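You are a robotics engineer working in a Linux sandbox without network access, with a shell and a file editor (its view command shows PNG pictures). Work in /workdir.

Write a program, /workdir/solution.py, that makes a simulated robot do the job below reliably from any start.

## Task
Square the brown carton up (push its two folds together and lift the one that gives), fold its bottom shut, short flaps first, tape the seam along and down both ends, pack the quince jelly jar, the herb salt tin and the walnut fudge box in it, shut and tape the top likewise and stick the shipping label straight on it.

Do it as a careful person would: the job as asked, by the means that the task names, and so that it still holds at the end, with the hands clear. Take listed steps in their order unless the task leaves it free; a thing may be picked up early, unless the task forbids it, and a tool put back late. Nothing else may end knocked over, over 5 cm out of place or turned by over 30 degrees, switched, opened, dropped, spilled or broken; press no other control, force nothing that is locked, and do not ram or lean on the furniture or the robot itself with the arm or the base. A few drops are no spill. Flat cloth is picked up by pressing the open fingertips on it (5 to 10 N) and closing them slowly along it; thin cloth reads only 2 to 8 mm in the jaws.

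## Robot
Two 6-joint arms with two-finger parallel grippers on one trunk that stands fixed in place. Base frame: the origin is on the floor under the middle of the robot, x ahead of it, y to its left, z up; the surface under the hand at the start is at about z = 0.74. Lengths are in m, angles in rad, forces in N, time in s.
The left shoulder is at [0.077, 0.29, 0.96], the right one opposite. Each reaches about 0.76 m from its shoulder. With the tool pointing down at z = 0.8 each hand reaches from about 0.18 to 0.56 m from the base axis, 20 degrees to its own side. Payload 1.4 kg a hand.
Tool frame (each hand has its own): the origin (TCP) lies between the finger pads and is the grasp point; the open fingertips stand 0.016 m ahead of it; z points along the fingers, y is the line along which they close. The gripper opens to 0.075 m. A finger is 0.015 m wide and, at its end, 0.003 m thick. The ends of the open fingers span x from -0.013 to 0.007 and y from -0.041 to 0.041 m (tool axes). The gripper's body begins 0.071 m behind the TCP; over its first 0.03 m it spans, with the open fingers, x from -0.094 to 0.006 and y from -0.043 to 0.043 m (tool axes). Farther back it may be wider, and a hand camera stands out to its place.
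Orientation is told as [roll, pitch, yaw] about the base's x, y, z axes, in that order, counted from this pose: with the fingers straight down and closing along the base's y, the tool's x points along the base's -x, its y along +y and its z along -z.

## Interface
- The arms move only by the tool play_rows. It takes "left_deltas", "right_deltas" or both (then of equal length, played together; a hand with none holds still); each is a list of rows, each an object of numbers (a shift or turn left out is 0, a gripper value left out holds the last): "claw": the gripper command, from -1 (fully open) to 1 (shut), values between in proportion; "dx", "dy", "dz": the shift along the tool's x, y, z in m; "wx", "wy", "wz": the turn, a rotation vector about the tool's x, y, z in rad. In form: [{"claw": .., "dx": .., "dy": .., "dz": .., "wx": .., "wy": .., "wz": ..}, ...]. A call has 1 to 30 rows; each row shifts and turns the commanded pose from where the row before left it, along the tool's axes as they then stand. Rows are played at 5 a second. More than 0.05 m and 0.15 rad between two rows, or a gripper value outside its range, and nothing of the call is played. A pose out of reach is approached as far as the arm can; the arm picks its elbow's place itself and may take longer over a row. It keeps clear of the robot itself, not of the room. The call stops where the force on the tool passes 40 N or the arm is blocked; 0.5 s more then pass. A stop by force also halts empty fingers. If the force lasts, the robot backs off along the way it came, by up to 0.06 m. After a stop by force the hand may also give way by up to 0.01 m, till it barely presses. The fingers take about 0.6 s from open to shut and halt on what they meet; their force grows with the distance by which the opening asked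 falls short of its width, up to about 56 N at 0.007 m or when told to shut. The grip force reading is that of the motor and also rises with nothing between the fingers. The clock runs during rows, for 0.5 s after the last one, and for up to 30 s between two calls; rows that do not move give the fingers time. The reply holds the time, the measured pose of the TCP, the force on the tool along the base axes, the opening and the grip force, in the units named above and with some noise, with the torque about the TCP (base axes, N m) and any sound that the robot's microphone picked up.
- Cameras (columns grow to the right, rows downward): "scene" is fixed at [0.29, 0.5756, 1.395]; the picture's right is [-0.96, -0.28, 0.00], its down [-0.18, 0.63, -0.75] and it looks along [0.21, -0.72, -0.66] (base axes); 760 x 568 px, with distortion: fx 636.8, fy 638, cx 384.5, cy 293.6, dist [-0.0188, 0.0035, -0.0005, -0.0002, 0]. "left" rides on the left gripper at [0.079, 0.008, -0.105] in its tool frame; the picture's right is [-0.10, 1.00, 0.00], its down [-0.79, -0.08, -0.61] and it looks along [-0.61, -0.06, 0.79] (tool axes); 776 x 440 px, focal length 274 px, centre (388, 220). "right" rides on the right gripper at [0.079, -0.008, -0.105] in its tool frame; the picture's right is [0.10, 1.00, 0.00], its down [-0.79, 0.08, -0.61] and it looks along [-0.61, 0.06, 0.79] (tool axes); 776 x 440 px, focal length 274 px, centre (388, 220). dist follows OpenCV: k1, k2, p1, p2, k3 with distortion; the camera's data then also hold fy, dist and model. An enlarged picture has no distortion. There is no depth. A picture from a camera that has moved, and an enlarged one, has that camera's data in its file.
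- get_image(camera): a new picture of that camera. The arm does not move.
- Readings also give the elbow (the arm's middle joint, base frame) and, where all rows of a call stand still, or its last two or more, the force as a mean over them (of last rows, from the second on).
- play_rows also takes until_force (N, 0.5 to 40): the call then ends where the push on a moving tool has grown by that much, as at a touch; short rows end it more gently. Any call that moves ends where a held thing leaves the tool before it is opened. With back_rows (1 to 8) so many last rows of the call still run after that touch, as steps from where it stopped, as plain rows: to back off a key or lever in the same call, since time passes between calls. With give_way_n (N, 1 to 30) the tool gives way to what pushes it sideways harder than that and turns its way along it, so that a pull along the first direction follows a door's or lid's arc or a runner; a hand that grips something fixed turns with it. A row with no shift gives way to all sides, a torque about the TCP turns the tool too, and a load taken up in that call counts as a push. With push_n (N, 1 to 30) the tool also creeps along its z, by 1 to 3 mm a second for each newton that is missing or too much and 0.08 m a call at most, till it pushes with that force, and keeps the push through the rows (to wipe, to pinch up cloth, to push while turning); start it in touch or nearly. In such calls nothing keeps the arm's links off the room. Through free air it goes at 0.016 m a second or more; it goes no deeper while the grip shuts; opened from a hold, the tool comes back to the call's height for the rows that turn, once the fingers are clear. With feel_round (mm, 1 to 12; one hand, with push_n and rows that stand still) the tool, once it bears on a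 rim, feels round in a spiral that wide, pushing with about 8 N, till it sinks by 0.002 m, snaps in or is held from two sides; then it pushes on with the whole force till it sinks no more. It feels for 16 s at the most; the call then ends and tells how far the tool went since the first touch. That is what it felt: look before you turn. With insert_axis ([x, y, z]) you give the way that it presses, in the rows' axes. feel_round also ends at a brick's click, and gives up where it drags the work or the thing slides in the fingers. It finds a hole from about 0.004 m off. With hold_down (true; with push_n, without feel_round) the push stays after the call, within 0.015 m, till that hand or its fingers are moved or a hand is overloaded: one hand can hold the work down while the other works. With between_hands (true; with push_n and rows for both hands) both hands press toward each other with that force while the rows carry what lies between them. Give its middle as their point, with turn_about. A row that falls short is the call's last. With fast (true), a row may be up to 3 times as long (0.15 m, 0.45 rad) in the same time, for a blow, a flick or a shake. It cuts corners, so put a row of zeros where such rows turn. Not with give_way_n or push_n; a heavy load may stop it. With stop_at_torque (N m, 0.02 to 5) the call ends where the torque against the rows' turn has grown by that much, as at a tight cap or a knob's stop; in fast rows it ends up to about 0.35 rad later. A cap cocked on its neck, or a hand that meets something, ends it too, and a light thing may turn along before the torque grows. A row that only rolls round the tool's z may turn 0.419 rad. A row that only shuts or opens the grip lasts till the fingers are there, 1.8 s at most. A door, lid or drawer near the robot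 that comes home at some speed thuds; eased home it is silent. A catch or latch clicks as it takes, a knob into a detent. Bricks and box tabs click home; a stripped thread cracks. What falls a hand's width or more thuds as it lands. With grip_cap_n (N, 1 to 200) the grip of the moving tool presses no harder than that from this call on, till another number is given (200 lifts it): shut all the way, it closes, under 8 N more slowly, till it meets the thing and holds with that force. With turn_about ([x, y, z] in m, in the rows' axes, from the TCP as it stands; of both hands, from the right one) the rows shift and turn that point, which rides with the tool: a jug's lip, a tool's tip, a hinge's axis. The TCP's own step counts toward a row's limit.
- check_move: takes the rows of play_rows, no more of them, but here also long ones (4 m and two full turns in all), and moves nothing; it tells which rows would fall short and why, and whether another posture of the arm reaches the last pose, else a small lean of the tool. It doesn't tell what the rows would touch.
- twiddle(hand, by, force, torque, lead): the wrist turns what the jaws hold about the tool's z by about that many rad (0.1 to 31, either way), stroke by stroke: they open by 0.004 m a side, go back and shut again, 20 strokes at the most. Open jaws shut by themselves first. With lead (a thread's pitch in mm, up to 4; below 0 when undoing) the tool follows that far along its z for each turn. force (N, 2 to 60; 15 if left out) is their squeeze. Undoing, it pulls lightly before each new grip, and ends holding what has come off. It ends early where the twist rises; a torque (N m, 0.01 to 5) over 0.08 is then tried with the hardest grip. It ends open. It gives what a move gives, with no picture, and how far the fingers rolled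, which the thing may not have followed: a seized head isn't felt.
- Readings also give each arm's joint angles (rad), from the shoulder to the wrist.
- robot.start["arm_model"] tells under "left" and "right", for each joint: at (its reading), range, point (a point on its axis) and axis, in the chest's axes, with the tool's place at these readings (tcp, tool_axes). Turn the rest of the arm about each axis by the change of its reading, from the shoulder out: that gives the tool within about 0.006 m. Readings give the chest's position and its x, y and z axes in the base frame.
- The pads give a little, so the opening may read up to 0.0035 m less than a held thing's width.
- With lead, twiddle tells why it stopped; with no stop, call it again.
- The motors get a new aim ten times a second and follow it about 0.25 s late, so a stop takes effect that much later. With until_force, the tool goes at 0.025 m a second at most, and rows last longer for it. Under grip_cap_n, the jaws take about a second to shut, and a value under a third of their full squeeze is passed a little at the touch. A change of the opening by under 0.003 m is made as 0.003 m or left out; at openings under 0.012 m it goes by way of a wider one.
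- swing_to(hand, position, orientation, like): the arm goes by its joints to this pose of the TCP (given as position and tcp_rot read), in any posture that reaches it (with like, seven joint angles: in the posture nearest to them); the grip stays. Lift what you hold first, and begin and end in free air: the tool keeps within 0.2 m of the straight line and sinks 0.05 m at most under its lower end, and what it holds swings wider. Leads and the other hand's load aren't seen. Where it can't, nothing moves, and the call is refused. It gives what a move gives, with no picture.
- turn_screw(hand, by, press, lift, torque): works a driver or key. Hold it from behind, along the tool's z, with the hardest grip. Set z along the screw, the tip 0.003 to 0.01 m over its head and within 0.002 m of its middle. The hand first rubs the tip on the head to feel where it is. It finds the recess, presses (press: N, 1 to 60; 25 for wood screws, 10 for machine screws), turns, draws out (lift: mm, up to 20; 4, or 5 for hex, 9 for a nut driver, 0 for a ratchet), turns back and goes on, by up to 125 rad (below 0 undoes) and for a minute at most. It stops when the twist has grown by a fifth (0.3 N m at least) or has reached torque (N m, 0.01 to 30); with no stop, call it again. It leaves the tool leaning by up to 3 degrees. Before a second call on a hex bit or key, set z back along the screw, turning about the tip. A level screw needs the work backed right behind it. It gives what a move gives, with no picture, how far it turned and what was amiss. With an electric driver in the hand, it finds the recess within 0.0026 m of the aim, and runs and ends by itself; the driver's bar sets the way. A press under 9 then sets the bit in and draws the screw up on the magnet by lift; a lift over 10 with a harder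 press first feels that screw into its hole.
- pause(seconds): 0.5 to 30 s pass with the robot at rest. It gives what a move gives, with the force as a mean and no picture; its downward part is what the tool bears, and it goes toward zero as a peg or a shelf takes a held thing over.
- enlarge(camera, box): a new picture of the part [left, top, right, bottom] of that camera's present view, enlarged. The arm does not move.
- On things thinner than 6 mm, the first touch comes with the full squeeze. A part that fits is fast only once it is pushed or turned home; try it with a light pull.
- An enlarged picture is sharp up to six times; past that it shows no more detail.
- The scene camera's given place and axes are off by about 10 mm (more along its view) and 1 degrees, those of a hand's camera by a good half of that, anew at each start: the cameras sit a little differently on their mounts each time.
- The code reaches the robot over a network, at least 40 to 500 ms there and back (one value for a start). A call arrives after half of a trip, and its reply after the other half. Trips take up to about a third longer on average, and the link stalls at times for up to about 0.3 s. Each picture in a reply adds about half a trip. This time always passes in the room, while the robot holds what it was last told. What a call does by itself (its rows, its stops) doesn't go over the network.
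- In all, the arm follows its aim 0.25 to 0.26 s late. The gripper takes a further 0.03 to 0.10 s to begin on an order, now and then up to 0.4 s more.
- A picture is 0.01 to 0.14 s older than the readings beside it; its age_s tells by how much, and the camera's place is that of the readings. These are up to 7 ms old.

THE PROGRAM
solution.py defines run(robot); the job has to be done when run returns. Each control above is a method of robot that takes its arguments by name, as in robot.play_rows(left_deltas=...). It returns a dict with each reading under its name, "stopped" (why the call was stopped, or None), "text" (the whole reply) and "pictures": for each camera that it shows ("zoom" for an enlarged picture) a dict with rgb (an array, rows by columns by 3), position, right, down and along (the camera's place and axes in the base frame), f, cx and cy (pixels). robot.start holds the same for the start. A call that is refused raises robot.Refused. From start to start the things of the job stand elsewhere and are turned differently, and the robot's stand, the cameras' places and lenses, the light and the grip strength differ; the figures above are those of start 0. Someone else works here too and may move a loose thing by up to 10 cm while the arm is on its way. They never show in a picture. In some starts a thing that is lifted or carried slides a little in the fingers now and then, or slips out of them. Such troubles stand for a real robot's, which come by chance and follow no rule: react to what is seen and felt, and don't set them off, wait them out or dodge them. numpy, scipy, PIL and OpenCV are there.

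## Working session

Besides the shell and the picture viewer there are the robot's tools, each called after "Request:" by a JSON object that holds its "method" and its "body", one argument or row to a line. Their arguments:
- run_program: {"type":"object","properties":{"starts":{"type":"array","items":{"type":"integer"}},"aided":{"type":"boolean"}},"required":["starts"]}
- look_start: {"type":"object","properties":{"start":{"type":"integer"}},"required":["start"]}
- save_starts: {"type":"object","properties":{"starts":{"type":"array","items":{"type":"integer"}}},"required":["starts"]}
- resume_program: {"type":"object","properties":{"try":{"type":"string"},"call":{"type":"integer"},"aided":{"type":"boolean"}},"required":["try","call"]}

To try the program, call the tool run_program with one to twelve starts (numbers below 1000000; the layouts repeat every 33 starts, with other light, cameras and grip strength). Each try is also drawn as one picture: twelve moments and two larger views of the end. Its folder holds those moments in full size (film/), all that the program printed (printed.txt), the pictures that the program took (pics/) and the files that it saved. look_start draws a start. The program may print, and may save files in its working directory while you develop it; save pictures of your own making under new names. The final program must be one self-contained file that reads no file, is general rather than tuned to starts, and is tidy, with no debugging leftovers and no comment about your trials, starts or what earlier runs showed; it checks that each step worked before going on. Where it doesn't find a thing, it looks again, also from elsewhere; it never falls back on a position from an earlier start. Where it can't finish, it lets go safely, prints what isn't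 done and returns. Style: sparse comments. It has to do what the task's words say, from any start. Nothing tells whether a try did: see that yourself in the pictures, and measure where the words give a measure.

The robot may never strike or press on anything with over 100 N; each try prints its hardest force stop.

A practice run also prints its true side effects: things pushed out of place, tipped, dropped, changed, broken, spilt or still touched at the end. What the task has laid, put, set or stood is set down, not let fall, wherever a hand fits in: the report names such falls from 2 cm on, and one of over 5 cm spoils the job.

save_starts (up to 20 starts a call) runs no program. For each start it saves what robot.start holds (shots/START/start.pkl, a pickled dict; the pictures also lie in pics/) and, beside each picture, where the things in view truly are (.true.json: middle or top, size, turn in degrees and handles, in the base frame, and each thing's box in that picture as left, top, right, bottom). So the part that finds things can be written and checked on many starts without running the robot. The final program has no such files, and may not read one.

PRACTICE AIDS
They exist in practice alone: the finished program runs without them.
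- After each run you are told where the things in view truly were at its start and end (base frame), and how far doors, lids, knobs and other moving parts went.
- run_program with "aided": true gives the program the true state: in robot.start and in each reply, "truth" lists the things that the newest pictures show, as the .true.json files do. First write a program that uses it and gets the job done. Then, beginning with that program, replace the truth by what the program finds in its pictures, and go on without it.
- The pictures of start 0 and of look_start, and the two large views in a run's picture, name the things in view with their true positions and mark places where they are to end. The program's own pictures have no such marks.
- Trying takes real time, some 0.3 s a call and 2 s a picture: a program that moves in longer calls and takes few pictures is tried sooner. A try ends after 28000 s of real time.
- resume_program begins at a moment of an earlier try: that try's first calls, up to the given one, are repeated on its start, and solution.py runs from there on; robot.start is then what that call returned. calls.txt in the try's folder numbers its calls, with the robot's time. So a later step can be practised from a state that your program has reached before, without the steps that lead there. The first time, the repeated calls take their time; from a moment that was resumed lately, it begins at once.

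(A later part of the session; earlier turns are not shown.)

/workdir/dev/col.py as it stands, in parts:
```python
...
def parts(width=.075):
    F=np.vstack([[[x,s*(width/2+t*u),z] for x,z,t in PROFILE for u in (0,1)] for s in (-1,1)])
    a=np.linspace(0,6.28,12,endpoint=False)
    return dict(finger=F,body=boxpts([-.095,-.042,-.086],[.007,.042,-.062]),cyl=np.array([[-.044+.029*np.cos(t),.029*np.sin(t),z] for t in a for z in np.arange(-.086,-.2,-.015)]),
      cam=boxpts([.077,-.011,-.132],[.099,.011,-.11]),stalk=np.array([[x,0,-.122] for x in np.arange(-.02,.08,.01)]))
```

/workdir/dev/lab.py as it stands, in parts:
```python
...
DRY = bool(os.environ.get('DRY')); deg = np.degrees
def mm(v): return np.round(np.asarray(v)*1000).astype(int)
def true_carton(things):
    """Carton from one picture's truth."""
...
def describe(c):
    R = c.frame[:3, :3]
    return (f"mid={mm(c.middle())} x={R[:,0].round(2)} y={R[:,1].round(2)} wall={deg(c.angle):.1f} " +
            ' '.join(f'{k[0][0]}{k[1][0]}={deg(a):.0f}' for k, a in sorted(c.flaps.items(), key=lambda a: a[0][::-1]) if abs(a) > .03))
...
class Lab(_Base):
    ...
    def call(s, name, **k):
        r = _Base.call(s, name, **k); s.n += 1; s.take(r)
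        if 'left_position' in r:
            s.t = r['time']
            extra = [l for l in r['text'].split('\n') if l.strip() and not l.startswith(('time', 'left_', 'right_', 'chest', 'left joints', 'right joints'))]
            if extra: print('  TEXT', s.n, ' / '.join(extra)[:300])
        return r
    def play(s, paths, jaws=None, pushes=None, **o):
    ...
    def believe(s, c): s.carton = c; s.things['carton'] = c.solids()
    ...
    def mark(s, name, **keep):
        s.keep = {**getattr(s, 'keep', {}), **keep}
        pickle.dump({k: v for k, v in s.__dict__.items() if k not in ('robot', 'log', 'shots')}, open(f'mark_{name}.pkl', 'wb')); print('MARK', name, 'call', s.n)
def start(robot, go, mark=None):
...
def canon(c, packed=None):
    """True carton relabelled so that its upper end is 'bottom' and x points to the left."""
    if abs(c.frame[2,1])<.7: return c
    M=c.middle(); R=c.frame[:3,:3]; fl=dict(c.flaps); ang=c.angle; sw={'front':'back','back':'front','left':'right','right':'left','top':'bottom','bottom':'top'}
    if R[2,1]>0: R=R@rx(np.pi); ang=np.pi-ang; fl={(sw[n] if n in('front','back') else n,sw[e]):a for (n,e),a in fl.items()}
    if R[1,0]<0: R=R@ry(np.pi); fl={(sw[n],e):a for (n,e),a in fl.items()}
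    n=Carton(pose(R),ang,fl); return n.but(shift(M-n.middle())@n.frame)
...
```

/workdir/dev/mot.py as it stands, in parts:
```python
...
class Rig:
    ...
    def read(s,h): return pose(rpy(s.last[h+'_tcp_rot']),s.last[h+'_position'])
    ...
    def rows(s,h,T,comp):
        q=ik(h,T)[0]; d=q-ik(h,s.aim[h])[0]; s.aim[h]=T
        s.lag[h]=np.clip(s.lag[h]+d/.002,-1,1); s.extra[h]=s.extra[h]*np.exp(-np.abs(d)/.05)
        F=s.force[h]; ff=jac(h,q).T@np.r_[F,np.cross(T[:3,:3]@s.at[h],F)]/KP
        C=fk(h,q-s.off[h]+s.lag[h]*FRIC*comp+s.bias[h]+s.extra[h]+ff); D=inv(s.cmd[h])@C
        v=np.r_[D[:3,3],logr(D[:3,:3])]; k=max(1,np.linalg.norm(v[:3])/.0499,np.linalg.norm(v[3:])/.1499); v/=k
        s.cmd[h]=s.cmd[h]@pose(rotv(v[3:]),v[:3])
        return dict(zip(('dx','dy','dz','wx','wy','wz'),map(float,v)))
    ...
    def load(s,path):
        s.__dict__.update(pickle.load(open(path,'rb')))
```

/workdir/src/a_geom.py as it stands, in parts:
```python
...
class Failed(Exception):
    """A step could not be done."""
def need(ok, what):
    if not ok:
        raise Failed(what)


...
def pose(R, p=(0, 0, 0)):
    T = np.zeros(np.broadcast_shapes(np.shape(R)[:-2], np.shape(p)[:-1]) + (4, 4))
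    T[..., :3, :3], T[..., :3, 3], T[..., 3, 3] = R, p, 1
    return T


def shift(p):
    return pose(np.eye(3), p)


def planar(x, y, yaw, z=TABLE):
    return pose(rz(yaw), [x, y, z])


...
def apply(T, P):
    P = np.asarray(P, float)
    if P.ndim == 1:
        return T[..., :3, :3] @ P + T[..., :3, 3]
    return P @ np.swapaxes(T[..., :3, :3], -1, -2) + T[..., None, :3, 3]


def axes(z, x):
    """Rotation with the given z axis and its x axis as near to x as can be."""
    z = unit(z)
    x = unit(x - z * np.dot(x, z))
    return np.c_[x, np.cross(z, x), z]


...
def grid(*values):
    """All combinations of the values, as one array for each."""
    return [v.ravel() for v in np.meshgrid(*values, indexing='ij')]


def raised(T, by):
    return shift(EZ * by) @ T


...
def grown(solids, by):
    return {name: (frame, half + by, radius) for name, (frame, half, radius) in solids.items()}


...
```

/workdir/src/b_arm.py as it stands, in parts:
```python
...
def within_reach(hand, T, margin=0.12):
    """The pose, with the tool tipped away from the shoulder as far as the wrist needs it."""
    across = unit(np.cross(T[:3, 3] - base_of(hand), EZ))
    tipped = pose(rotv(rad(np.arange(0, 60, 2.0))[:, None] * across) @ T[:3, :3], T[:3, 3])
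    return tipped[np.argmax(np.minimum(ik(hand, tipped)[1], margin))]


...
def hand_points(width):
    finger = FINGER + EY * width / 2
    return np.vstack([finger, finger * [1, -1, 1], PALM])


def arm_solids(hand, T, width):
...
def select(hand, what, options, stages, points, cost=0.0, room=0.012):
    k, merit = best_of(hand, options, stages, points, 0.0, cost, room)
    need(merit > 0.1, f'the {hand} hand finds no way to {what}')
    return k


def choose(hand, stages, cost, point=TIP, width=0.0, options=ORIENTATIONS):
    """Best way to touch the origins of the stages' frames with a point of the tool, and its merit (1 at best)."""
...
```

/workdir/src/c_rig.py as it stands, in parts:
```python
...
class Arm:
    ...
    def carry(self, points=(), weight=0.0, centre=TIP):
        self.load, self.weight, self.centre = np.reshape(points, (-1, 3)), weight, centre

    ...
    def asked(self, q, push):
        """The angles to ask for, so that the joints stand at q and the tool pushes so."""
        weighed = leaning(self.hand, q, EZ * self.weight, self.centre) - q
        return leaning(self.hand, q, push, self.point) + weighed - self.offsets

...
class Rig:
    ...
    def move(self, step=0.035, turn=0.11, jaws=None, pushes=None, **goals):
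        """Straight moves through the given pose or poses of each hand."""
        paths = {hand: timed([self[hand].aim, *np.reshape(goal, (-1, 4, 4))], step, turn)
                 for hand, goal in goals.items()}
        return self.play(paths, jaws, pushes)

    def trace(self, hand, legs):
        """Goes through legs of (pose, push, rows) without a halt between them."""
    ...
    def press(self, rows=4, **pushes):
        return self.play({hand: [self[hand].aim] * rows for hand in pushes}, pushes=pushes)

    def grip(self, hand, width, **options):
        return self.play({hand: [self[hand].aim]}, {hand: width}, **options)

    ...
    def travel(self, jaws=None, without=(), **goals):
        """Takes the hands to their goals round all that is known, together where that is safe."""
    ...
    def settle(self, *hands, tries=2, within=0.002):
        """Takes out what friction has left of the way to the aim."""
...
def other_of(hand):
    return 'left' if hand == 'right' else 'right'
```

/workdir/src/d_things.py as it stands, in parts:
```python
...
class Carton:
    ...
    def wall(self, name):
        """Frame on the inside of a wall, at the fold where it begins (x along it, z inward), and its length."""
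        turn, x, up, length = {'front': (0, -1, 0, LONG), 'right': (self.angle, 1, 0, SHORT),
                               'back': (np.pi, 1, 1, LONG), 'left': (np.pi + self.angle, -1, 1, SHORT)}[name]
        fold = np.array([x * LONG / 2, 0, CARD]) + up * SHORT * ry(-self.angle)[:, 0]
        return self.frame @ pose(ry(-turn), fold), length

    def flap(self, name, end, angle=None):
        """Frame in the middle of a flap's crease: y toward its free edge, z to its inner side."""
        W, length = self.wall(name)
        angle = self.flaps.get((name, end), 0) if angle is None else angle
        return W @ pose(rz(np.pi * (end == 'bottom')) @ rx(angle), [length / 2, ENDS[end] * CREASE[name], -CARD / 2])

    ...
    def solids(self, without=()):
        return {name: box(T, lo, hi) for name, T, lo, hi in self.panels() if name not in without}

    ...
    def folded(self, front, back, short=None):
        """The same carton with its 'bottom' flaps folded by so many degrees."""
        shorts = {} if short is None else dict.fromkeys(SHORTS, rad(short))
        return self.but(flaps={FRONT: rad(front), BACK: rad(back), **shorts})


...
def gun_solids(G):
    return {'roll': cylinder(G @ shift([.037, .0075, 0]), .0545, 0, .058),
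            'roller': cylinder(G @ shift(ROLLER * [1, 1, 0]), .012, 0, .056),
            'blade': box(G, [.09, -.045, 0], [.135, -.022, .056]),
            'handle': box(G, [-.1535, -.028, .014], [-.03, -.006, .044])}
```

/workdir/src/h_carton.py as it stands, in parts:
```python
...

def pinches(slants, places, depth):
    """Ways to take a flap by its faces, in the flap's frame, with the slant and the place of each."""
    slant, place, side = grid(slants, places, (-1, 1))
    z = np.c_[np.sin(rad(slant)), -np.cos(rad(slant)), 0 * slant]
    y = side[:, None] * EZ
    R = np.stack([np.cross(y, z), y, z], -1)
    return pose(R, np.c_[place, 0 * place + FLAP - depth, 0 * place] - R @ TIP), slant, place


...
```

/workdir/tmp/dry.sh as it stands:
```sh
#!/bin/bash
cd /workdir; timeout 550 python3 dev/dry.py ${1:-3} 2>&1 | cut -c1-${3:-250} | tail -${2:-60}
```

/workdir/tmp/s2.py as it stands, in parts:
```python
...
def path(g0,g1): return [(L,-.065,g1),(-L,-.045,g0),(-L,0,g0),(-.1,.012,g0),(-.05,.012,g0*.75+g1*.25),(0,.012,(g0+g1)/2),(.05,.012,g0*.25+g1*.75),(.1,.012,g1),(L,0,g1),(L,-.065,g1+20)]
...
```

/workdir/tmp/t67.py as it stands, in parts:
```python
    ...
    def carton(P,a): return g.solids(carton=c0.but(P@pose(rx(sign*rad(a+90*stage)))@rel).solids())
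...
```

```bash
cd /workdir
cat > src/i_shut.py <<'E'
# ---------------------------------------------------------------- shutting an end

def fold_short_flaps(rig, most):
    """Each hand bends a short flap in with the pad of a finger, both at once so that the carton stays put."""
    c, flaps, width = rig.carton, dict(zip(HANDS, SHORTS)), 0.04
    slant, tilt, side = grid(range(-48, 49, 8), range(0, 61, 6), (-1, 1))
    R = rx(-rad(tilt)) @ slanted(slant, side)
    pads = np.c_[0 * side + 0.003, -side * width / 2, 0 * side + 0.014]
    options = pose(R) @ shift(-pads)
    points = hand_points(width)
    points = points[points[:, 2] < -0.012]
    creases = {hand: c.flap(*flaps[hand], 0) for hand in HANDS}
    F = {hand: pose(axes(creases[other_of(hand)][:3, 3] - T[:3, 3], T[:3, 0]), T[:3, 3])
         for hand, T in creases.items()}

    def spot(hand, part, out=0.0, up=0.0):
        return F[hand] @ shift(rx(rad(most[hand]) * part) @ [0, 0.055 + up, -CARD / 2 - out])

    def bent(part):
        return c.but(flaps={flaps[hand]: rad(most[hand]) * part for hand in HANDS})

    H = {}
    for hand in HANDS * 2:
        other = other_of(hand)
        stages = [(spot(hand, *way), {**rig.solids(carton=bent(way[0]).solids([flaps[hand]])),
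                                      **(arm_solids(other, spot(other, *way) @ H[other], width) if H else {})})
                  for way in ((0, .025, .03), (0,), (.3,), (.6,), (.85,))]
        k = select(hand, 'fold a short flap', options, stages, points, abs(slant) * .003 + abs(tilt - 15) * .006, .015)
        H[hand], rig[hand].point = options[k], pads[k]

    def follow(parts, force, step, *off):
        pushes = {hand: F[hand][:3, :3] @ rx(rad(most[hand]) * parts[-1]) @ EZ * force for hand in HANDS}
        rig.move(**{hand: [spot(hand, part, *off) @ H[hand] for part in parts] for hand in HANDS}, step=step,
                 pushes=pushes)

    rig.travel(**{hand: spot(hand, 0, .025, .03) @ H[hand] for hand in HANDS}, jaws=dict.fromkeys(HANDS, width))
    follow([0], 0, .015, .008)
    rig.settle(*HANDS)
    follow([.06], 2.5, .012)
    for first, last in ((.06, .22), (.22, .5), (.5, .75), (.75, 1)):
        follow(np.linspace(first, last, 5), 3.3, .012)
    rig.call('pause', seconds=4)
    rig.debug('bent')
    follow(np.linspace(1, .47, 8), 0, .02)
    rig.move(**{hand: rig[hand].aim @ shift(-EZ * .03) for hand in HANDS})
    for arm in rig.arms.values():
        arm.point = TIP
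    return rig.see_carton(bent(0.58))


def pinch_end(rig, flap, others):
    """The left hand takes an upright long flap by its near end. Returns the hold."""
    c, way = rig.carton, 1 if flap == FRONT else -1
    holds, slant, _ = pinches(way * np.arange(48, 97, 8), -way * np.array([.08, .07]), 0.018)
    stages = [(c.flap(*flap, rad(angle)), {**rig.solids(carton=c.solids([flap, *SHORTS])), **others})
              for angle in (0, 40, 75)]
    H = holds[select('left', 'bend a long flap', holds, stages, hand_points(0.01), abs(abs(slant) - 80) * .002)]
    A = c.flap(*flap) @ H
    rig.travel(left=A @ shift(-EZ * 0.045), jaws={'left': 0.04})
    rig.move(left=A, step=0.015)
    rig.settle('left')
    rig.play({'left': [A] * 4}, {'left': [.02, .01, 0]})
    need(rig['left'].width > 0.0008, 'a long flap is not between the fingers')
    return H


def bend(rig, flap, H, first, last, down):
    poses = [rig.carton.flap(*flap, rad(angle)) @ H for angle in np.linspace(first, last, 8)]
    rig.move(left=poses, step=0.012, pushes={'left': -EZ * down})


def let_spring(rig, flap, H):
    bend(rig, flap, H, 80, 48, 0)
    rig.play({'left': [rig['left'].aim] * 3}, {'left': 0.025})
    rig.move(left=rig['left'].aim @ shift(-EZ * 0.05), step=0.02)
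    return rig.see_carton(rig.carton.but(flaps={flap: rad(45), **dict.fromkeys(SHORTS, rad(87))}))


def bend_long_flaps(rig):
    """Bends the long flaps till they stay half shut; under the first, the right hand holds the short ones down."""
    c = rig.carton
    lid = c.lid()
    tilt, aside = grid(range(10, 41, 5), (.025, .035, .045))
    holds = pose(rx(-rad(tilt)) @ axes(-EZ, EY), np.c_[0 * tilt, aside, 0 * tilt - 0.03]) @ shift(-TIP)
    stages = [(lid @ shift([0, .015, .07]), rig.solids(carton=c.folded(0, -15, 80).solids())),
              *((lid, rig.solids(carton=c.folded(angle, -15).solids(SHORTS))) for angle in (0, 40, 75))]
    hold = lid @ holds[select('right', 'hold the short flaps', holds, stages, hand_points(OPEN), tilt * .002)]
    rig.travel(right=raised(hold, 0.02) @ shift(-EZ * 0.05), jaws={'right': OPEN})
    rig.settle('right')
    H = pinch_end(rig, FRONT, arm_solids('right', hold, OPEN))
    rig.move(right=[raised(hold, 0.008) @ shift(-EZ * 0.04), hold], step=0.015, pushes={'right': -EZ * 2})
    rig.debug('held')
    bend(rig, FRONT, H, 0, 80, 2)
    rig.debug('rolled')
    rig.move(right=hold @ shift(-EZ * 0.06), pushes={'right': 0 * EZ})
    rig.believe(c.folded(80, 0, 90))
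    rig.travel(right=REST['right'])
    let_spring(rig, FRONT, H)
    H = pinch_end(rig, BACK, {})
    rig.press(left=-EZ * 2.5)
    bend(rig, BACK, H, 0, 80, 2.5)
    rig.call('pause', seconds=4)
    rig.debug('rolled')
    return let_spring(rig, BACK, H)


def hold_shut(rig, others):
    """The left hand presses both long flaps down with its open fingertips, and stays clear of the other solids."""
    shut, point = rig.carton.folded(90, 90, 90), np.array([.005, 0, .016])
    lid = shut.lid()
    tilt, along = grid(range(30, 76, 5), (.04, .06, .08))
    holds = pose(ry(rad(tilt)) @ axes(-EZ, EX), along[:, None] * EX) @ shift(-point)
    around = rig.solids(carton=shut.solids([FRONT, BACK, *SHORTS]))
    stages = [(raised(lid, 0.07), rig.solids()), *((lid, {**around, **solids}) for solids in others)]
    H = lid @ holds[select('left', 'hold the flaps down', holds, stages, hand_points(.03), tilt * .004 + along * 2, .02)]
    rig['left'].point = point
    rig.travel(left=raised(H, 0.08), jaws={'left': OPEN})
    rig.move(left=raised(H, 0.05))
    rig.settle('left')
    angles, radius = rad(np.r_[np.linspace(40, 90, 14), 90, 90]), 0.058
    widths = np.minimum(OPEN, SHORT + CARD - 2 * radius * np.sin(angles) + CARD * np.cos(angles))
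    pushes = -EZ * np.interp(np.arange(16), [-1, 3, 8, 15], [0, 5, 8, 11])[:, None]
    rig.play({'left': [raised(H, radius * np.cos(angle)) for angle in angles]}, {'left': widths}, {'left': pushes})
    return rig.see_carton(shut)
E
python3 - <<'E'
import re
s=open('/workdir/src/h_carton.py').read()
s=s.replace('''def pinches(slants, places, depth):
    """Ways to take a flap by its faces, in the flap's frame, with the slant and the place of each."""
    slant, place, side = grid(slants, places, (-1, 1))
    z = np.c_[np.sin(rad(slant)), -np.cos(rad(slant)), 0 * slant]
    y = side[:, None] * EZ
    R = np.stack([np.cross(y, z), y, z], -1)
    return pose(R, np.c_[place, 0 * place + FLAP - depth, 0 * place] - R @ TIP), slant, place
''','''def slanted(slant, side):
    """The tool's axes with the jaws astride a flap, coming in over its free edge at a slant."""
    z = np.c_[np.sin(rad(slant)), -np.cos(rad(slant)), 0 * slant]
    y = side[:, None] * EZ
    return np.stack([np.cross(y, z), y, z], -1)


def pinches(slants, places, depth):
    """Ways to take a flap by its faces, in the flap's frame, with the slant and the place of each."""
    slant, place, side = grid(slants, places, (-1, 1))
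    tips = np.c_[place, 0 * place + FLAP - depth, 0 * place]
    return pose(slanted(slant, side), tips) @ shift(-TIP), slant, place
''')
open('/workdir/src/h_carton.py','w').write(s)
E
cat > src/k_tape.py <<'E'
# ---------------------------------------------------------------- taping

# The roller's way: mm along the seam, mm over the lid, the handle's rise in degrees, N along, N up, and rows.
FAR_HALF = [(-135, -62, 84, 0, 0, 4), (-120.5, -62, 84, 1.5, 0, 4), (-120.5, -62, 84, 5.5, 0, 4),
            (-120.5, -62, 84, 5.5, .5, 1), (-120.5, -8, 84, 5.5, .8, 8), (-120.5, -8, 84, 1.5, .5, 3),
            (-118.5, 6, 84, 1.5, .3, 2), (-110, 9, 83, 1.5, -.5, 2), (-110, 8.4, 82, 2.7, -5, 3),
            (-110, 9, 82, 1, -.5, 3), (-97, 13, 80, 1, 0, 3), (-97, 12, 80, .5, -6, 3), (-60, 12, 68, .5, -6, 5)]
NEAR_HALF = [(0, 12, 56, .5, -6, 6), (50, 12, 48, .5, -6, 5), (98, 12, 43, .5, -6, 5), (100, 12, 42, .5, -2, 2),
             (110, 8.4, 42, 0, -1.5, 2), (110, 8.4, 42, -1.8, -5, 3), (111, 9, 41, 0, -1, 3),
             (121.5, 3, 39, 0, -.3, 2), (120.5, -9, 36, -1, -.3, 2), (120.5, -9, 36, -5.5, -.5, 4),
             (120.5, -30, 31, -5.5, -.8, 4), (120.5, -62, 30, -5.5, -.8, 4)]
CUT = [(120.5, -62, 38, -4.5, -.3, 3), (120.5, -62, 62, -4.5, -.3, 9), (120.5, -62, 62, 0, 0, 3),
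       (145, -62, 62, 0, 0, 4)]
GUN_WEIGHT, GUN_CENTRE, HANDLE = 4.5, np.array([.02, 0, .029]), 0.022
BACKHAND = pose(ry(-rad(20)) @ axes(-EZ, EX), [-.045, -.017, .008]) @ shift(-TIP)


def gun_at(along, up, rise):
    """The gun's frame in the lid's."""
    R = ry(-rad(rise)) @ np.array([[-1.0, 0, 0], [0, 0, 1], [0, 1, 0]])
    return pose(R, np.array([along, 0, up]) / 1000) @ shift(-ROLLER)


def take_gun(rig, hold):
    """The right hand takes the tape gun by its handle, and returns the hold as it came out."""
    arm = rig['right']
    for _ in range(4):
        before = rig.places['gun']
        rig.travel(right=raised(before @ hold, 0.07), jaws={'right': 0.055})
        G = rig.see_gun()
        if gap(G, before)[0] > 0.02 or gap(G, before)[1] > 0.2:
            continue
        rig.move(right=[raised(G @ hold, 0.05), G @ hold], step=0.02)
        rig.settle('right')
        rig.grip('right', 0)
        if abs(arm.width - HANDLE) < 0.005:
            H = inv(G) @ arm.now()
            del rig.things['gun']
            arm.carry(apply(inv(H), GUN), GUN_WEIGHT, apply(inv(H), GUN_CENTRE))
            rig.move(right=raised(G @ H, 0.06), step=0.02)
            return H
        rig.grip('right', 0.055)
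        rig.move(right=raised(G @ hold, 0.07))
    raise Failed('the tape gun could not be gripped')


def lay_gun(rig, G, H):
    rig.travel(right=raised(G @ H, 0.04))
    rig.move(right=raised(G @ H, 0.004), step=0.012)
    rig['right'].carry()
    rig['right'].point = TIP
    rig.move(right=G @ H, step=0.005)
    rig.grip('right', 0.055)
    rig.move(right=raised(G @ H, 0.07))
    rig.note_gun(G)


def gun_sweep(rig, lid, H, legs, asked=False):
    """The right arm and the gun as solids at each leg, where they stand or where they are asked to."""
    sweep = []
    for *place, along, up, _ in legs:
        T = lid @ gun_at(*place) @ H
        if asked:
            T = fk('right', rig['right'].asked(ik('right', T)[0], lid[:3, :3] @ [along, 0, up]))
        sweep.append({**arm_solids('right', T, HANDLE), **gun_solids(T @ inv(H))})
    return sweep


def roll_on(rig, lid, H, legs):
    cut = rig.trace('right', [(lid @ gun_at(*place) @ H, lid[:3, :3] @ [along, 0, up], rows)
                              for *place, along, up, rows in legs])
    need(not cut, f'the tape gun was stopped ({cut})')


def hold_aside(rig, lid, H):
    """The left hand leaves the seam and holds the carton by the far edge of its lid."""
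    arm, P = rig['left'], lid @ shift([.055, -.053, 0])
    late = [NEAR_HALF[k] for k in (1, 4, 10, 11)]
    stages = [(P, {**rig.solids(), **solids}) for solids in gun_sweep(rig, lid, H, [FAR_HALF[-1], *late])]
    stages += [(P, grown(solids, 0.02), -EZ * 15) for solids in gun_sweep(rig, lid, H, [*late, *CUT[1::2]], True)]
    hold, merit = choose('left', stages, lambda R: 0.4 * np.arccos(-R[:, 2, 2]))
    need(merit > 0.1, 'the left hand finds no way to hold the carton')
    rig.press(left=0 * EZ)
    rig.move(left=raised(arm.aim, 0.025))
    arm.point = TIP
    rig.travel(left=raised(P @ hold, 0.025), jaws={'left': 0})
    rig.move(left=P @ hold, step=0.01, pushes={'left': -EZ * 3})
    rig.press(left=-EZ * 15)


def tape(rig):
    """Shuts the long flaps and runs tape up the far wall, along the seam and down the near wall."""
    stand = rig.places['gun']
    lid = hold_shut(rig, gun_sweep(rig, rig.carton.lid(), BACKHAND, FAR_HALF[::4])).lid()
    rig.debug('shut')
    H = take_gun(rig, BACKHAND)
    rig['right'].point = apply(inv(H), ROLLER)
    rig.travel(right=lid @ gun_at(-150, -60, 80) @ H)
    rig.settle('right')
    rig.press(left=-EZ * 17)
    rig.debug('ready')
    roll_on(rig, lid, H, FAR_HALF)
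    rig.debug('half')
    hold_aside(rig, lid, H)
    roll_on(rig, lid, H, NEAR_HALF)
    rig.debug('down')
    roll_on(rig, lid, H, CUT)
    rig.debug('cut')
    rig.press(left=0 * EZ)
    rig.move(left=raised(rig['left'].aim, 0.03), right=lid @ gun_at(145, 30, 55) @ H)
    rig.travel(left=REST['left'])
    lay_gun(rig, stand, H)
E
cat >> dev/lab.py <<'E'
def _debug(s, tag):
    if not DRY:
        s.call('get_image', camera='scene'); c=true_carton(s.newest)
        c=s.carton if c is None else canon(c)
    else: c=s.carton
    F=c.lid() if abs(c.frame[2,1])>.7 else c.frame
    print(f'[{s.n} {getattr(s,"t",0):.0f}s] ({tag})', describe(c), *[f"{h[0]}:{mm(apply(inv(F)@s[h].now(),s[h].point))} e={mm(F[:3,:3].T@(apply(s[h].now(),s[h].point)-apply(s[h].aim,s[h].point)))}" for h in HANDS])
def _note_gun(s,G): s.places['gun']=G; s.things['gun']=gun_solids(G)
def _see_gun(s):
    if not DRY:
        s.call('get_image',camera='right')
        for t in s.newest:
            if t['name']=='red tape gun': G=planar(*t['centre'][:2],rad(t['yaw'])); print('   gun',t['centre'],t['yaw'],'off',mm(G[:2,3]-s.places['gun'][:2,3])); s.note_gun(G)
    return s.places['gun']
Lab.debug=_debug; Lab.note_gun=_note_gun; Lab.see_gun=_see_gun
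E
cat > solution.py <<'E'
import sys; sys.path.insert(0,'/workdir/dev')
from lab import *
def run(robot): start(robot,go,'/workdir/runs/067_start3/mark_packed.pkl')
def go(g):
    g.note_gun(planar(.348,-.669,rad(27)))
    lid=g.carton.lid(); T=within_reach('right',lid@pose(rx(rad(-20))@axes(-EZ,EY),[0,0,.15])@pose(ry(rad(-25))))
    g.travel(right=T); g.call('get_image',camera='right')
    print([(t['name'][-4:],mm(apply(inv(lid),t['centre'])),t['tilt']) for t in g.newest if t['name'].split()[-1] in GOODS])
    fold_short_flaps(g,{'left':124,'right':140}); g.mark('short')
    bend_long_flaps(g); g.mark('rolled')
    if DRY: tape(g); g.mark('taped')
E
python3 - <<'E'
import sys; sys.path.insert(0,'/workdir/dev')
from lab import *
def old(s,z,gam):
    c,n=np.cos(rad(gam)),np.sin(rad(gam)); R=np.array([[-c,-n,0],[0,0,1],[-n,c,0]]); return pose(R,np.array([s,0,z])-R@ROLLER)
print(np.abs(old(.1,.02,40)-gun_at(100,20,40)).max())
k=pickle.load(open('/workdir/runs/058_start3/mark_ready.pkl','rb'))['keep']; print(k['HG']); print(BACKHAND)
print(ry(rad(50))@axes(-EZ,EX), axes([-np.sin(rad(50)),0,-np.cos(rad(50))],EX))
E
bash tmp/dry.sh 3 70 220
```

```text
0.0
[[ 0.94  -0.006  0.342 -0.053]
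 [-0.005 -1.    -0.006 -0.02 ]
 [ 0.342  0.004 -0.94   0.021]
 [ 0.     0.     0.     1.   ]]
[[ 0.94   0.     0.342 -0.053]
 [ 0.    -1.     0.    -0.017]
 [ 0.342  0.    -0.94   0.022]
 [ 0.     0.     0.     1.   ]]
[[ 0.643  0.    -0.766]
 [ 0.    -1.     0.   ]
 [-0.766  0.    -0.643]] [[ 0.643  0.    -0.766]
 [ 0.    -1.     0.   ]
 [-0.766 -0.    -0.643]]
[(' tin', array([ 65,  27, -73]), 0)]
  l fold a short flap: m=1.00 k=79 z=[ 0.1  -0.67 -0.74] x=[ 0.8  0.5 -0.3]
  r fold a short flap: m=0.81 k=49 z=[ 0.25  0.5  -0.83] x=[-0.7 -0.5 -0.5]
  l fold a short flap: m=1.00 k=79 z=[ 0.1  -0.67 -0.74] x=[ 0.8  0.5 -0.3]
  r fold a short flap: m=0.81 k=49 z=[ 0.25  0.5  -0.83] x=[-0.7 -0.5 -0.5]
  CLOSE 311 {'l:(right, bottom)': 0, 'r:(left, bottom)': 0}
  CLOSE 312 {'l:(right, bottom)': 0, 'r:(left, bottom)': 0}
  CLOSE 313 {'l:(right, bottom)': 0, 'arms': 0}
  CLOSE 314 {'l:(right, bottom)': 0, 'arms': 0}
  CLOSE 315 {'l:right': 0, 'l:(right, bottom)': 0, 'r:(back, bottom)': 0, 'r:(left, bottom)': 0, 'arms': 0}
[316 24s] (bent) mid=[ 463 -191  795] x=[-0.71  0.7   0.  ] y=[ 0.  0. -1.] wall=92.2 bt=90 ft=90 lt=90 rt=90 l:[ 93  -1 -72] e=[ 33  -1 -37] r:[-91  -1 -53] e=[-21  -1  -6]
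  CLOSE 317 {'l:(right, bottom)': 0, 'r:(left, bottom)': 0, 'arms': 0}
  CLOSE 318 {'l:(right, bottom)': 0}
[318 27s] fold_short_flaps mid=[ 463 -191  795] x=[-0.71  0.7   0.  ] y=[ 0.  0. -1.] wall=92.2 lb=81 rb=72 bt=90 ft=90 lt=90 rt=90
MARK short call 318
  r hold the short flaps: m=0.87 k=7 z=[ 0.24  0.24 -0.94] x=[-0.7 -0.7 -0.3]
  CLOSE 319 {'r:(back, bottom)': 3, 'r:left arm 12': 0, 'r:left arm 14': 0}
  CLOSE 320 {'r:(back, bottom)': 3, 'r:left arm 12': 0, 'r:left arm 14': 0}
  CLOSE 321 {'r:(back, bottom)': 3, 'r:left arm 12': 0, 'r:left arm 14': 0}
  l bend a long flap: m=0.41 k=16 z=[ 0.7  -0.69 -0.17] x=[-0.1  0.1 -1. ]
  CLOSE 326 {'l:(front, bottom)': 0}
  CLOSE 327 {'r:(right, bottom)': 0, 'r:(back, bottom)': 0, 'r:(left, bottom)': 0}
[327 43s] (held) mid=[ 463 -191  795] x=[-0.71  0.7   0.  ] y=[ 0.  0. -1.] wall=92.2 lb=81 rb=72 bt=90 ft=90 lt=90 rt=90 l:[ 80 -73  47] e=[-2  0 -7] r:[  7  45 -46] e=[  7  10 -16]
  CLOSE 328 {'l:slab': 3, 'l:(front, bottom)': 0, 'l:(right, bottom)': 0}
[328 47s] (rolled) mid=[ 463 -191  795] x=[-0.71  0.7   0.  ] y=[ 0.  0. -1.] wall=92.2 lb=81 rb=72 bt=90 ft=90 lt=90 rt=90 l:[ 86 -19 -12] e=[  3   0 -20] r:[  7  45 -46] e=[  7  10 -16]
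  CLOSE 329 {'r:(right, bottom)': 0, 'r:(back, bottom)': 0, 'r:(left, bottom)': 0}
  CLOSE 330 {'r:(back, bottom)': 0}
  CLOSE 331 {'l:(front, bottom)': 0}
[333 56s] let_spring mid=[ 463 -191  795] x=[-0.71  0.7   0.  ] y=[ 0.  0. -1.] wall=92.2 fb=45 lb=87 rb=87 bt=90 ft=90 lt=90 rt=90
  l bend a long flap: m=0.33 k=17 z=[ 0.7  -0.69 -0.17] x=[-0.1  0.1 -1. ]
  CLOSE 338 {'l:(back, bottom)': 0}
  CLOSE 339 {'l:(back, bottom)': 0}
  CLOSE 340 {'l:right': 3, 'l:(right, bottom)': 3, 'l:(back, bottom)': 0}
[341 74s] (rolled) mid=[ 463 -191  795] x=[-0.71  0.7   0.  ] y=[ 0.  0. -1.] wall=92.2 fb=45 lb=87 rb=87 bt=90 ft=90 lt=90 rt=90 l:[ 81  18 -22] e=[  4  -1 -29] r:[ -5 152 174] e=[3 7 0]
[344 79s] let_spring mid=[ 463 -191  795] x=[-0.71  0.7   0.  ] y=[ 0.  0. -1.] wall=92.2 bb=45 fb=45 lb=87 rb=87 bt=90 ft=90 lt=90 rt=90
MARK rolled call 344
  l hold the flaps down: m=0.90 k=9 z=[ 0.5  -0.5  -0.71] x=[-0.5  0.5 -0.7]
  CLOSE 349 {'l:(front, bottom)': 0, 'l:(right, bottom)': 0, 'l:(back, bottom)': 0}
[349 90s] hold_shut mid=[ 463 -191  795] x=[-0.71  0.7   0.  ] y=[ 0.  0. -1.] wall=92.2 bb=90 fb=90 lb=90 rb=90 bt=90 ft=90 lt=90 rt=90
[349 90s] (shut) mid=[ 463 -191  795] x=[-0.71  0.7   0.  ] y=[ 0.  0. -1.] wall=92.2 bb=90 fb=90 lb=90 rb=90 bt=90 ft=90 lt=90 rt=90 l:[113  -8 -93] e=[ 73  -8 -93] r:[ -5 152 174] e=[3 7 0]
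  CLOSE 354 {'r:gun handle': 0}
  CLOSE 359 {'l:(front, bottom)': 0, 'l:(right, bottom)': 2, 'l:(back, bottom)': 0}
[359 113s] (ready) mid=[ 463 -191  795] x=[-0.71  0.7   0.  ] y=[ 0.  0. -1.] wall=92.2 bb=90 fb=90 lb=90 rb=90 bt=90 ft=90 lt=90 rt=90 l:[ 155  -12 -126] e=[ 115  -12 -126] r:[-148   -2  -60] e=[ 2 -2  0]
  CLOSE 360 {'r:(front, bottom)': 0, 'r:(back, bottom)': 0, 'r:left': 0, 'r:(left, bottom)': 1}
[361 123s] (half) mid=[ 463 -191  795] x=[-0.71  0.7   0.  ] y=[ 0.  0. -1.] wall=92.2 bb=90 fb=90 lb=90 rb=90 bt=90 ft=90 lt=90 rt=90 l:[ 155  -12 -126] e=[ 115  -12 -126] r:[-44  12  -2] e=[ 16  12 -14]
  l hold_aside: m=0.69 k=22 z=[-0.27 -0.88 -0.38] x=[-0.4  0.5 -0.8]
  CLOSE 362 {'l:(front, bottom)': 0, 'l:(right, bottom)': 2, 'l:(back, bottom)': 0}
  CLOSE 365 {'l:(front, bottom)': 0, 'l:(right, bottom)': 0}
  CLOSE 366 {'l:(front, bottom)': 0, 'l:(right, bottom)': 0}
  CLOSE 367 {'r:(front, bottom)': 0, 'r:right': 0, 'r:(right, bottom)': 0, 'r:(back, bottom)': 0, 'r:(left, bottom)': 3}
[368 142s] (down) mid=[ 463 -191  795] x=[-0.71  0.7   0.  ] y=[ 0.  0. -1.] wall=92.2 bb=90 fb=90 lb=90 rb=90 bt=90 ft=90 lt=90 rt=90 l:[  98  -63 -110] e=[  43  -10 -110] r:[ 76  41 -35] e=[-45  41  27]
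  CLOSE 369 {'r:right': 0}
[369 147s] (cut) mid=[ 463 -191  795] x=[-0.71  0.7   0.  ] y=[ 0.  0. -1.] wall=92.2 bb=90 fb=90 lb=90 rb=90 bt=90 ft=90 lt=90 rt=90 l:[  98  -63 -110] e=[  43  -10 -110] r:[143 -32 -32] e=[ -2 -32  30]
  CLOSE 370 {'l:(front, bottom)': 0, 'l:(right, bottom)': 0}
  CLOSE 371 {'arms': 0}
  CLOSE 372 {'l:load': -3}
  CLOSE 375 {'r:table': 0}
  CLOSE 376 {'r:table': 0}
  CLOSE 377 {'r:table': 0}
MARK taped call 378
dry ok 168.29999999999995
```

```bash
cd /workdir; python3 - <<'E'
s=open('src/i_shut.py').read()
s=s.replace("(0,), (.3,), (.6,), (.85,))]","(0,), (.3,), (.6,), (.92,))]")
s=s.replace('''    rig.travel(right=raised(hold, 0.02) @ shift(-EZ * 0.05), jaws={'right': OPEN})
    rig.settle('right')
    H = pinch_end(rig, FRONT, arm_solids('right', hold, OPEN))
''','''    H = pinch_end(rig, FRONT, arm_solids('right', hold, OPEN))
    rig.travel(right=raised(hold, 0.02) @ shift(-EZ * 0.05), jaws={'right': OPEN})
    rig.settle('right')
''')
s=s.replace('''              for angle in (0, 40, 75)]
    H = holds''','''              for angle in (0, 40, 75)] + [(c.flap(*flap, rad(80)), TRUNK, -EZ * 3)]
    H = holds''')
open('src/i_shut.py','w').write(s)
s=open('src/k_tape.py').read()
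s=s.replace("rig.move(left=raised(rig['left'].aim, 0.03), right=lid @ gun_at(145, 30, 55) @ H)","rig.move(left=raised(rig['left'].aim, 0.03))")
open('src/k_tape.py','w').write(s)
E
bash tmp/dry.sh 3 70 200 | grep -v '^\['
```

```text
  l fold a short flap: m=0.85 k=77 z=[ 0.04 -0.61 -0.79] x=[ 0.8  0.5 -0.4]
  r fold a short flap: m=0.55 k=69 z=[ 0.22  0.36 -0.91] x=[-0.7 -0.6 -0.4]
  l fold a short flap: m=0.85 k=77 z=[ 0.04 -0.61 -0.79] x=[ 0.8  0.5 -0.4]
  r fold a short flap: m=0.55 k=69 z=[ 0.22  0.36 -0.91] x=[-0.7 -0.6 -0.4]
  CLOSE 311 {'l:(right, bottom)': 0, 'r:(left, bottom)': 0}
  CLOSE 312 {'l:(right, bottom)': 0, 'r:(left, bottom)': 1}
  CLOSE 313 {'l:(right, bottom)': 0, 'arms': 0}
  CLOSE 314 {'l:(right, bottom)': 0, 'arms': 0}
  CLOSE 315 {'l:right': 3, 'l:(right, bottom)': 0, 'r:(back, bottom)': 1, 'r:(left, bottom)': 0, 'arms': 0}
  CLOSE 317 {'l:(right, bottom)': 0, 'arms': 0}
  CLOSE 318 {'l:(right, bottom)': 0, 'arms': 0}
MARK short call 318
  r hold the short flaps: m=0.87 k=7 z=[ 0.24  0.24 -0.94] x=[-0.7 -0.7 -0.3]
  l bend a long flap: m=0.31 k=18 z=[ 0.7  -0.69 -0.17] x=[-0.1  0.1 -1. ]
  CLOSE 323 {'l:(front, bottom)': 0}
  CLOSE 324 {'r:(back, bottom)': 3}
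  CLOSE 325 {'r:(back, bottom)': 3}
  CLOSE 326 {'r:(back, bottom)': 3}
  CLOSE 327 {'r:(right, bottom)': 0, 'r:(back, bottom)': 0, 'r:(left, bottom)': 0}
  CLOSE 328 {'l:(front, bottom)': 0, 'l:right': 3, 'l:(right, bottom)': 0}
  CLOSE 329 {'r:(right, bottom)': 0, 'r:(back, bottom)': 0, 'r:(left, bottom)': 0}
  CLOSE 330 {'r:(back, bottom)': 0}
  CLOSE 331 {'l:(front, bottom)': 0}
  l bend a long flap: m=0.20 k=17 z=[ 0.7  -0.69 -0.17] x=[-0.1  0.1 -1. ]
     p=[ 345 -179  909] z=[ 0.7  -0.69 -0.17] q=[ 1.13  0.58  2.06 -0.88  1.91  0.06] m=0.65 table 30
     p=[ 373 -151  895] z=[ 0.62 -0.77 -0.13] q=[ 0.92  0.64  2.17 -1.1   1.59  0.71] m=0.43 carton ('front', 'bottom') 22
     p=[ 387 -137  864] z=[ 0.58 -0.81 -0.05] q=[ 0.81  0.9   2.15 -1.43  1.43  1.31] m=0.11 carton right 4
     p=[ 388 -136  859] z=[ 0.58 -0.81 -0.03] q=[ 0.8   0.97  2.14 -1.4   1.42  1.38] m=0.06 slab 30
  CLOSE 338 {'l:(back, bottom)': 0}
  CLOSE 339 {'l:(back, bottom)': 0}
  CLOSE 340 {'l:right': 3, 'l:(right, bottom)': 3, 'l:(back, bottom)': 0}
MARK rolled call 344
  l hold the flaps down: m=0.90 k=9 z=[ 0.5  -0.5  -0.71] x=[-0.5  0.5 -0.7]
  CLOSE 349 {'l:(front, bottom)': 0, 'l:(right, bottom)': 0, 'l:(back, bottom)': 0}
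  CLOSE 354 {'r:gun handle': 0}
  CLOSE 359 {'l:(front, bottom)': 0, 'l:(right, bottom)': 2, 'l:(back, bottom)': 0}
  CLOSE 360 {'r:(front, bottom)': 0, 'r:(back, bottom)': 0, 'r:left': 0, 'r:(left, bottom)': 1}
  l hold_aside: m=0.69 k=22 z=[-0.27 -0.88 -0.38] x=[-0.4  0.5 -0.8]
  CLOSE 362 {'l:(front, bottom)': 0, 'l:(right, bottom)': 2, 'l:(back, bottom)': 0}
  CLOSE 365 {'l:(front, bottom)': 0, 'l:(right, bottom)': 0}
  CLOSE 366 {'l:(front, bottom)': 0, 'l:(right, bottom)': 0}
  CLOSE 367 {'r:(front, bottom)': 0, 'r:right': 0, 'r:(right, bottom)': 0, 'r:(back, bottom)': 0, 'r:(left, bottom)': 3}
  CLOSE 369 {'r:right': 0}
  CLOSE 370 {'l:(front, bottom)': 0, 'l:(right, bottom)': 0}
  CLOSE 375 {'r:table': 0}
  CLOSE 376 {'r:table': 0}
  CLOSE 377 {'r:table': 0}
MARK taped call 378
dry ok 168.29999999999998
```

Request:
{"method": "resume_program", "body": {
  "try": "067_start3",
  "call": 304,
  "aided": true
}}

```text
start 3: the program ran to its end; ended at 595 s after 43 calls; force stops 0; side effects: none; picture: runs/068_start3/film.png
truly, at the start (base frame, m): brown carton middle [0.445, -0.167, 0.742], turned -90.0 degrees; quince jelly jar middle [0.446, 0.01, 0.777], turned -90.0 degrees; brown carton inside top [0.398, -0.167, 0.816], turned -90.0 degrees; herb salt tin middle [0.446, 0.11, 0.77], turned -90.0 degrees; walnut fudge box middle [0.317, 0.093, 0.758], turned 64.0 degrees; shipping label middle [0.559, 0.05, 0.815], turned -90.0 degrees; brown carton left bottom flap middle [0.359, -0.135, 0.748], turned to 0.0 degrees (shut 90.0, open 0.0); brown carton front bottom flap middle [0.355, -0.167, 0.742], turned to 0.0 degrees (shut 90.0, open 0.0); brown carton left wall middle [0.445, -0.135, 0.748], turned to 2.0 degrees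 (shut 90.0, open 0.0); brown carton back bottom flap middle [0.355, -0.312, 0.751], turned to 0.0 degrees (shut 90.0, open 0.0); brown carton right bottom flap middle [0.359, -0.345, 0.744], turned to -0.0 degrees (shut 90.0, open 0.0); brown carton back wall middle [0.445, -0.312, 0.751], turned to 178.0 degrees (shut 90.0, open 0.0); brown carton left top flap middle [0.532, -0.135, 0.748], turned to 0.0 degrees (shut 90.0, open 0.0); brown carton front top flap middle [0.536, -0.167, 0.742], turned to 0.0 degrees (shut 90.0, open 0.0); brown carton right wall middle [0.445, -0.345, 0.744], turned to 2.0 degrees (shut 90.0, open 0.0); label stand middle [0.589, 0.05, 0.777], turned -90.0 degrees
truly, at the end (base frame, m): brown carton middle [0.412, -0.246, 0.795], turned 135.0 degrees; quince jelly jar middle [0.437, -0.211, 0.781], turned 122.0 degrees; herb salt tin middle [0.399, -0.167, 0.777], turned -13.0 degrees; walnut fudge box middle [0.48, -0.174, 0.765], turned -45.0 degrees; shipping label middle [0.559, 0.05, 0.815], turned -90.0 degrees; brown carton right top flap middle [0.415, -0.142, 0.846], turned to 87.2 degrees (shut 90.0, open 0.0); brown carton right wall middle [0.388, -0.117, 0.795], turned to 88.9 degrees (shut 90.0, open 0.0); brown carton front top flap middle [0.43, -0.228, 0.874], turned to 44.6 degrees (shut 90.0, open 0.0); brown carton back top flap middle [0.497, -0.157, 0.875], turned to 44.0 degrees (shut 90.0, open 0.0); brown carton back wall middle [0.516, -0.139, 0.795], turned to 91.1 degrees (shut 90.0, open 0.0); brown carton front bottom flap middle [0.438, -0.22, 0.742], turned to 90.0 degrees (shut 90.0, open 0.0); brown carton left top flap middle [0.512, -0.243, 0.846], turned to 87.3 degrees (shut 90.0, open 0.0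); brown carton left wall middle [0.539, -0.268, 0.795], turned to 88.9 degrees (shut 90.0, open 0.0); label stand middle [0.589, 0.05, 0.777], turned -90.0 degrees; red tape gun middle [0.351, -0.668, 0.769], turned 27.0 degrees
truly, parts that move: brown carton left bottom flap turns from 90 (shut) to 0 (open) degrees: 0 at the start, 0 to 90 on the way, 89.8 at the end; brown carton front bottom flap turns from 90 (shut) to 0 (open) degrees: 0 at the start, 0 to 90.3 on the way, 90 at the end; brown carton left wall turns from 90 (shut) to 0 (open) degrees: 2 at the start, 2 to 88.9 on the way, 88.9 at the end; brown carton back bottom flap turns from 90 (shut) to 0 (open) degrees: 0 at the start, 0 to 90.3 on the way, 90.2 at the end; brown carton right bottom flap turns from 90 (shut) to 0 (open) degrees: -0 at the start, -0 to 90 on the way, 89.9 at the end; brown carton back wall turns from 90 (shut) to 0 (open) degrees: 178 at the start, 91.1 to 178 on the way, 91.1 at the end; brown carton left top flap turns from 90 (shut) to 0 (open) degrees: 0 at the start, -1.3 to 138.9 on the way, 87.3 at the end; brown carton front top flap turns from 90 (shut) to 0 (open) degrees: 0 at the start, -2.4 to 79.2 on the way, 44.6 at the end
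[(' jar', array([  4,  32, -69]), 0), (' tin', array([ 63,  27, -73]), 0), (' box', array([  2, -25, -85]), 0)]
  l fold a short flap: m=0.85 k=77 z=[ 0.04 -0.61 -0.79] x=[ 0.8  0.5 -0.4]
  r fold a short flap: m=0.55 k=69 z=[ 0.22  0.36 -0.91] x=[-0.7 -0.6 -0.4]
  l fold a short flap: m=0.85 k=77 z=[ 0.04 -0.61 -0.79] x=[ 0.8  0.5 -0.4]
  r fold a short flap: m=0.55 k=69 z=[ 0.22  0.36 -0.91] x=[-0.7 -0.6 -0.4]
[317 540s] (bent) mid=[ 463 -191  795] x=[-0.71  0.71 -0.  ] y=[ 0.  0. -1.] wall=92.2 lb=139 rb=119 bt=90 l:[ 58   2 -27] e=[-2  2  8] r:[-70   2 -46] e=[0 2 1]
[320 544s] fold_short_flaps mid=[ 463 -191  795] x=[-0.71  0.71 -0.  ] y=[ 0.  0. -1.] wall=92.2 lb=82 rb=70 bt=90 ft=90 lt=90 rt=90
MARK short call 320
  r hold the short flaps: m=0.87 k=7 z=[ 0.24  0.24 -0.94] x=[-0.7 -0.7 -0.3]
  l bend a long flap: m=0.34 k=14 z=[ 0.67 -0.67 -0.31] x=[-0.2  0.2 -1. ]
[327 556s] (held) mid=[ 463 -192  795] x=[-0.71  0.71  0.  ] y=[-0. -0. -1.] wall=92.2 lb=98 rb=100 bt=90 l:[ 73 -73  53] e=[1 0 0] r:[ -3  37 -16] e=[-3  2 14]
[329 561s] (rolled) mid=[ 463 -192  795] x=[-0.71  0.71  0.  ] y=[-0. -0. -1.] wall=92.2 fb=80 lb=98 rb=100 bt=90 l:[ 75 -17   6] e=[ 2  3 -2] r:[ -3  35 -16] e=[-3  0 14]
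[335 571s] let_spring mid=[ 463 -192  795] x=[-0.71  0.71  0.  ] y=[-0.  0. -1.] wall=92.2 fb=45 lb=84 rb=88 bt=90 ft=90 lt=90 rt=90
  l bend a long flap: m=0.21 k=17 z=[ 0.7  -0.7  -0.17] x=[-0.1  0.1 -1. ]
     p=[ 345 -179  909] z=[ 0.7  -0.7  -0.17] q=[ 1.13  0.58  2.06 -0.88  1.91  0.06] m=0.65 table 30
     p=[ 373 -151  895] z=[ 0.62 -0.78 -0.13] q=[ 0.92  0.64  2.17 -1.1   1.59  0.71] m=0.43 carton ('front', 'bottom') 22
     p=[ 387 -137  864] z=[ 0.58 -0.82 -0.05] q=[ 0.8   0.9   2.14 -1.43  1.42  1.31] m=0.11 carton right 4
     p=[ 388 -136  859] z=[ 0.57 -0.82 -0.03] q=[ 0.8   0.97  2.14 -1.4   1.41  1.38] m=0.06 slab 30
[343 589s] (rolled) mid=[ 464 -193  795] x=[-0.71  0.71 -0.  ] y=[-0. -0. -1.] wall=91.1 bb=79 fb=44 lb=89 rb=89 bt=90 l:[80 22  5] e=[ 2  2 -3] r:[-11 145 177] e=[-3  1  3]
[347 595s] let_spring mid=[ 464 -193  795] x=[-0.71  0.71 -0.  ] y=[-0. -0. -1.] wall=91.1 bb=45 fb=44 lb=87 rb=87 bt=90 ft=90 lt=90 rt=90
MARK rolled call 347
```

```bash
cd /workdir; cat > solution.py <<'E'
import sys; sys.path.insert(0,'/workdir/dev')
from lab import *
def run(robot): start(robot,go,'/workdir/runs/068_start3/mark_rolled.pkl')
def go(g):
    tape(g); g.travel(right=REST['right']); g.mark('taped')
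    g.call('enlarge',camera='scene',box=[280,130,560,340])
    lid=g.carton.lid()
    for h,R,p in (('left',ry(rad(75))@axes(-EZ,-EX),[.2,0,.02]),('right',ry(rad(-35))@axes(-EZ,EX),[-.16,0,.08])):
        try: g.travel(**{h:within_reach(h,lid@pose(R,p))},jaws={h:OPEN}); g.call('get_image',camera=h); g.travel(**{h:REST[h]})
        except Failed as e: print(e)
E
bash tmp/dry.sh 3 8 200
```

```text
[372 69s] (cut) mid=[ 464 -193  795] x=[-0.71  0.71 -0.  ] y=[-0. -0. -1.] wall=91.1 bb=90 fb=90 lb=90 rb=90 bt=90 ft=90 lt=90 rt=90 l:[  98  -63 -110] e=[  43  -10 -110] r:[143 -32 -32] e=[ -2 -32  3
  CLOSE 373 {'l:(front, bottom)': 0, 'l:(right, bottom)': 0, 'l:load': 3}
  CLOSE 378 {'r:table': 0}
  CLOSE 379 {'r:table': 0}
  CLOSE 380 {'r:table': 0}
MARK taped call 382
the left hand cannot reach
dry ok 100.70000000000003
```

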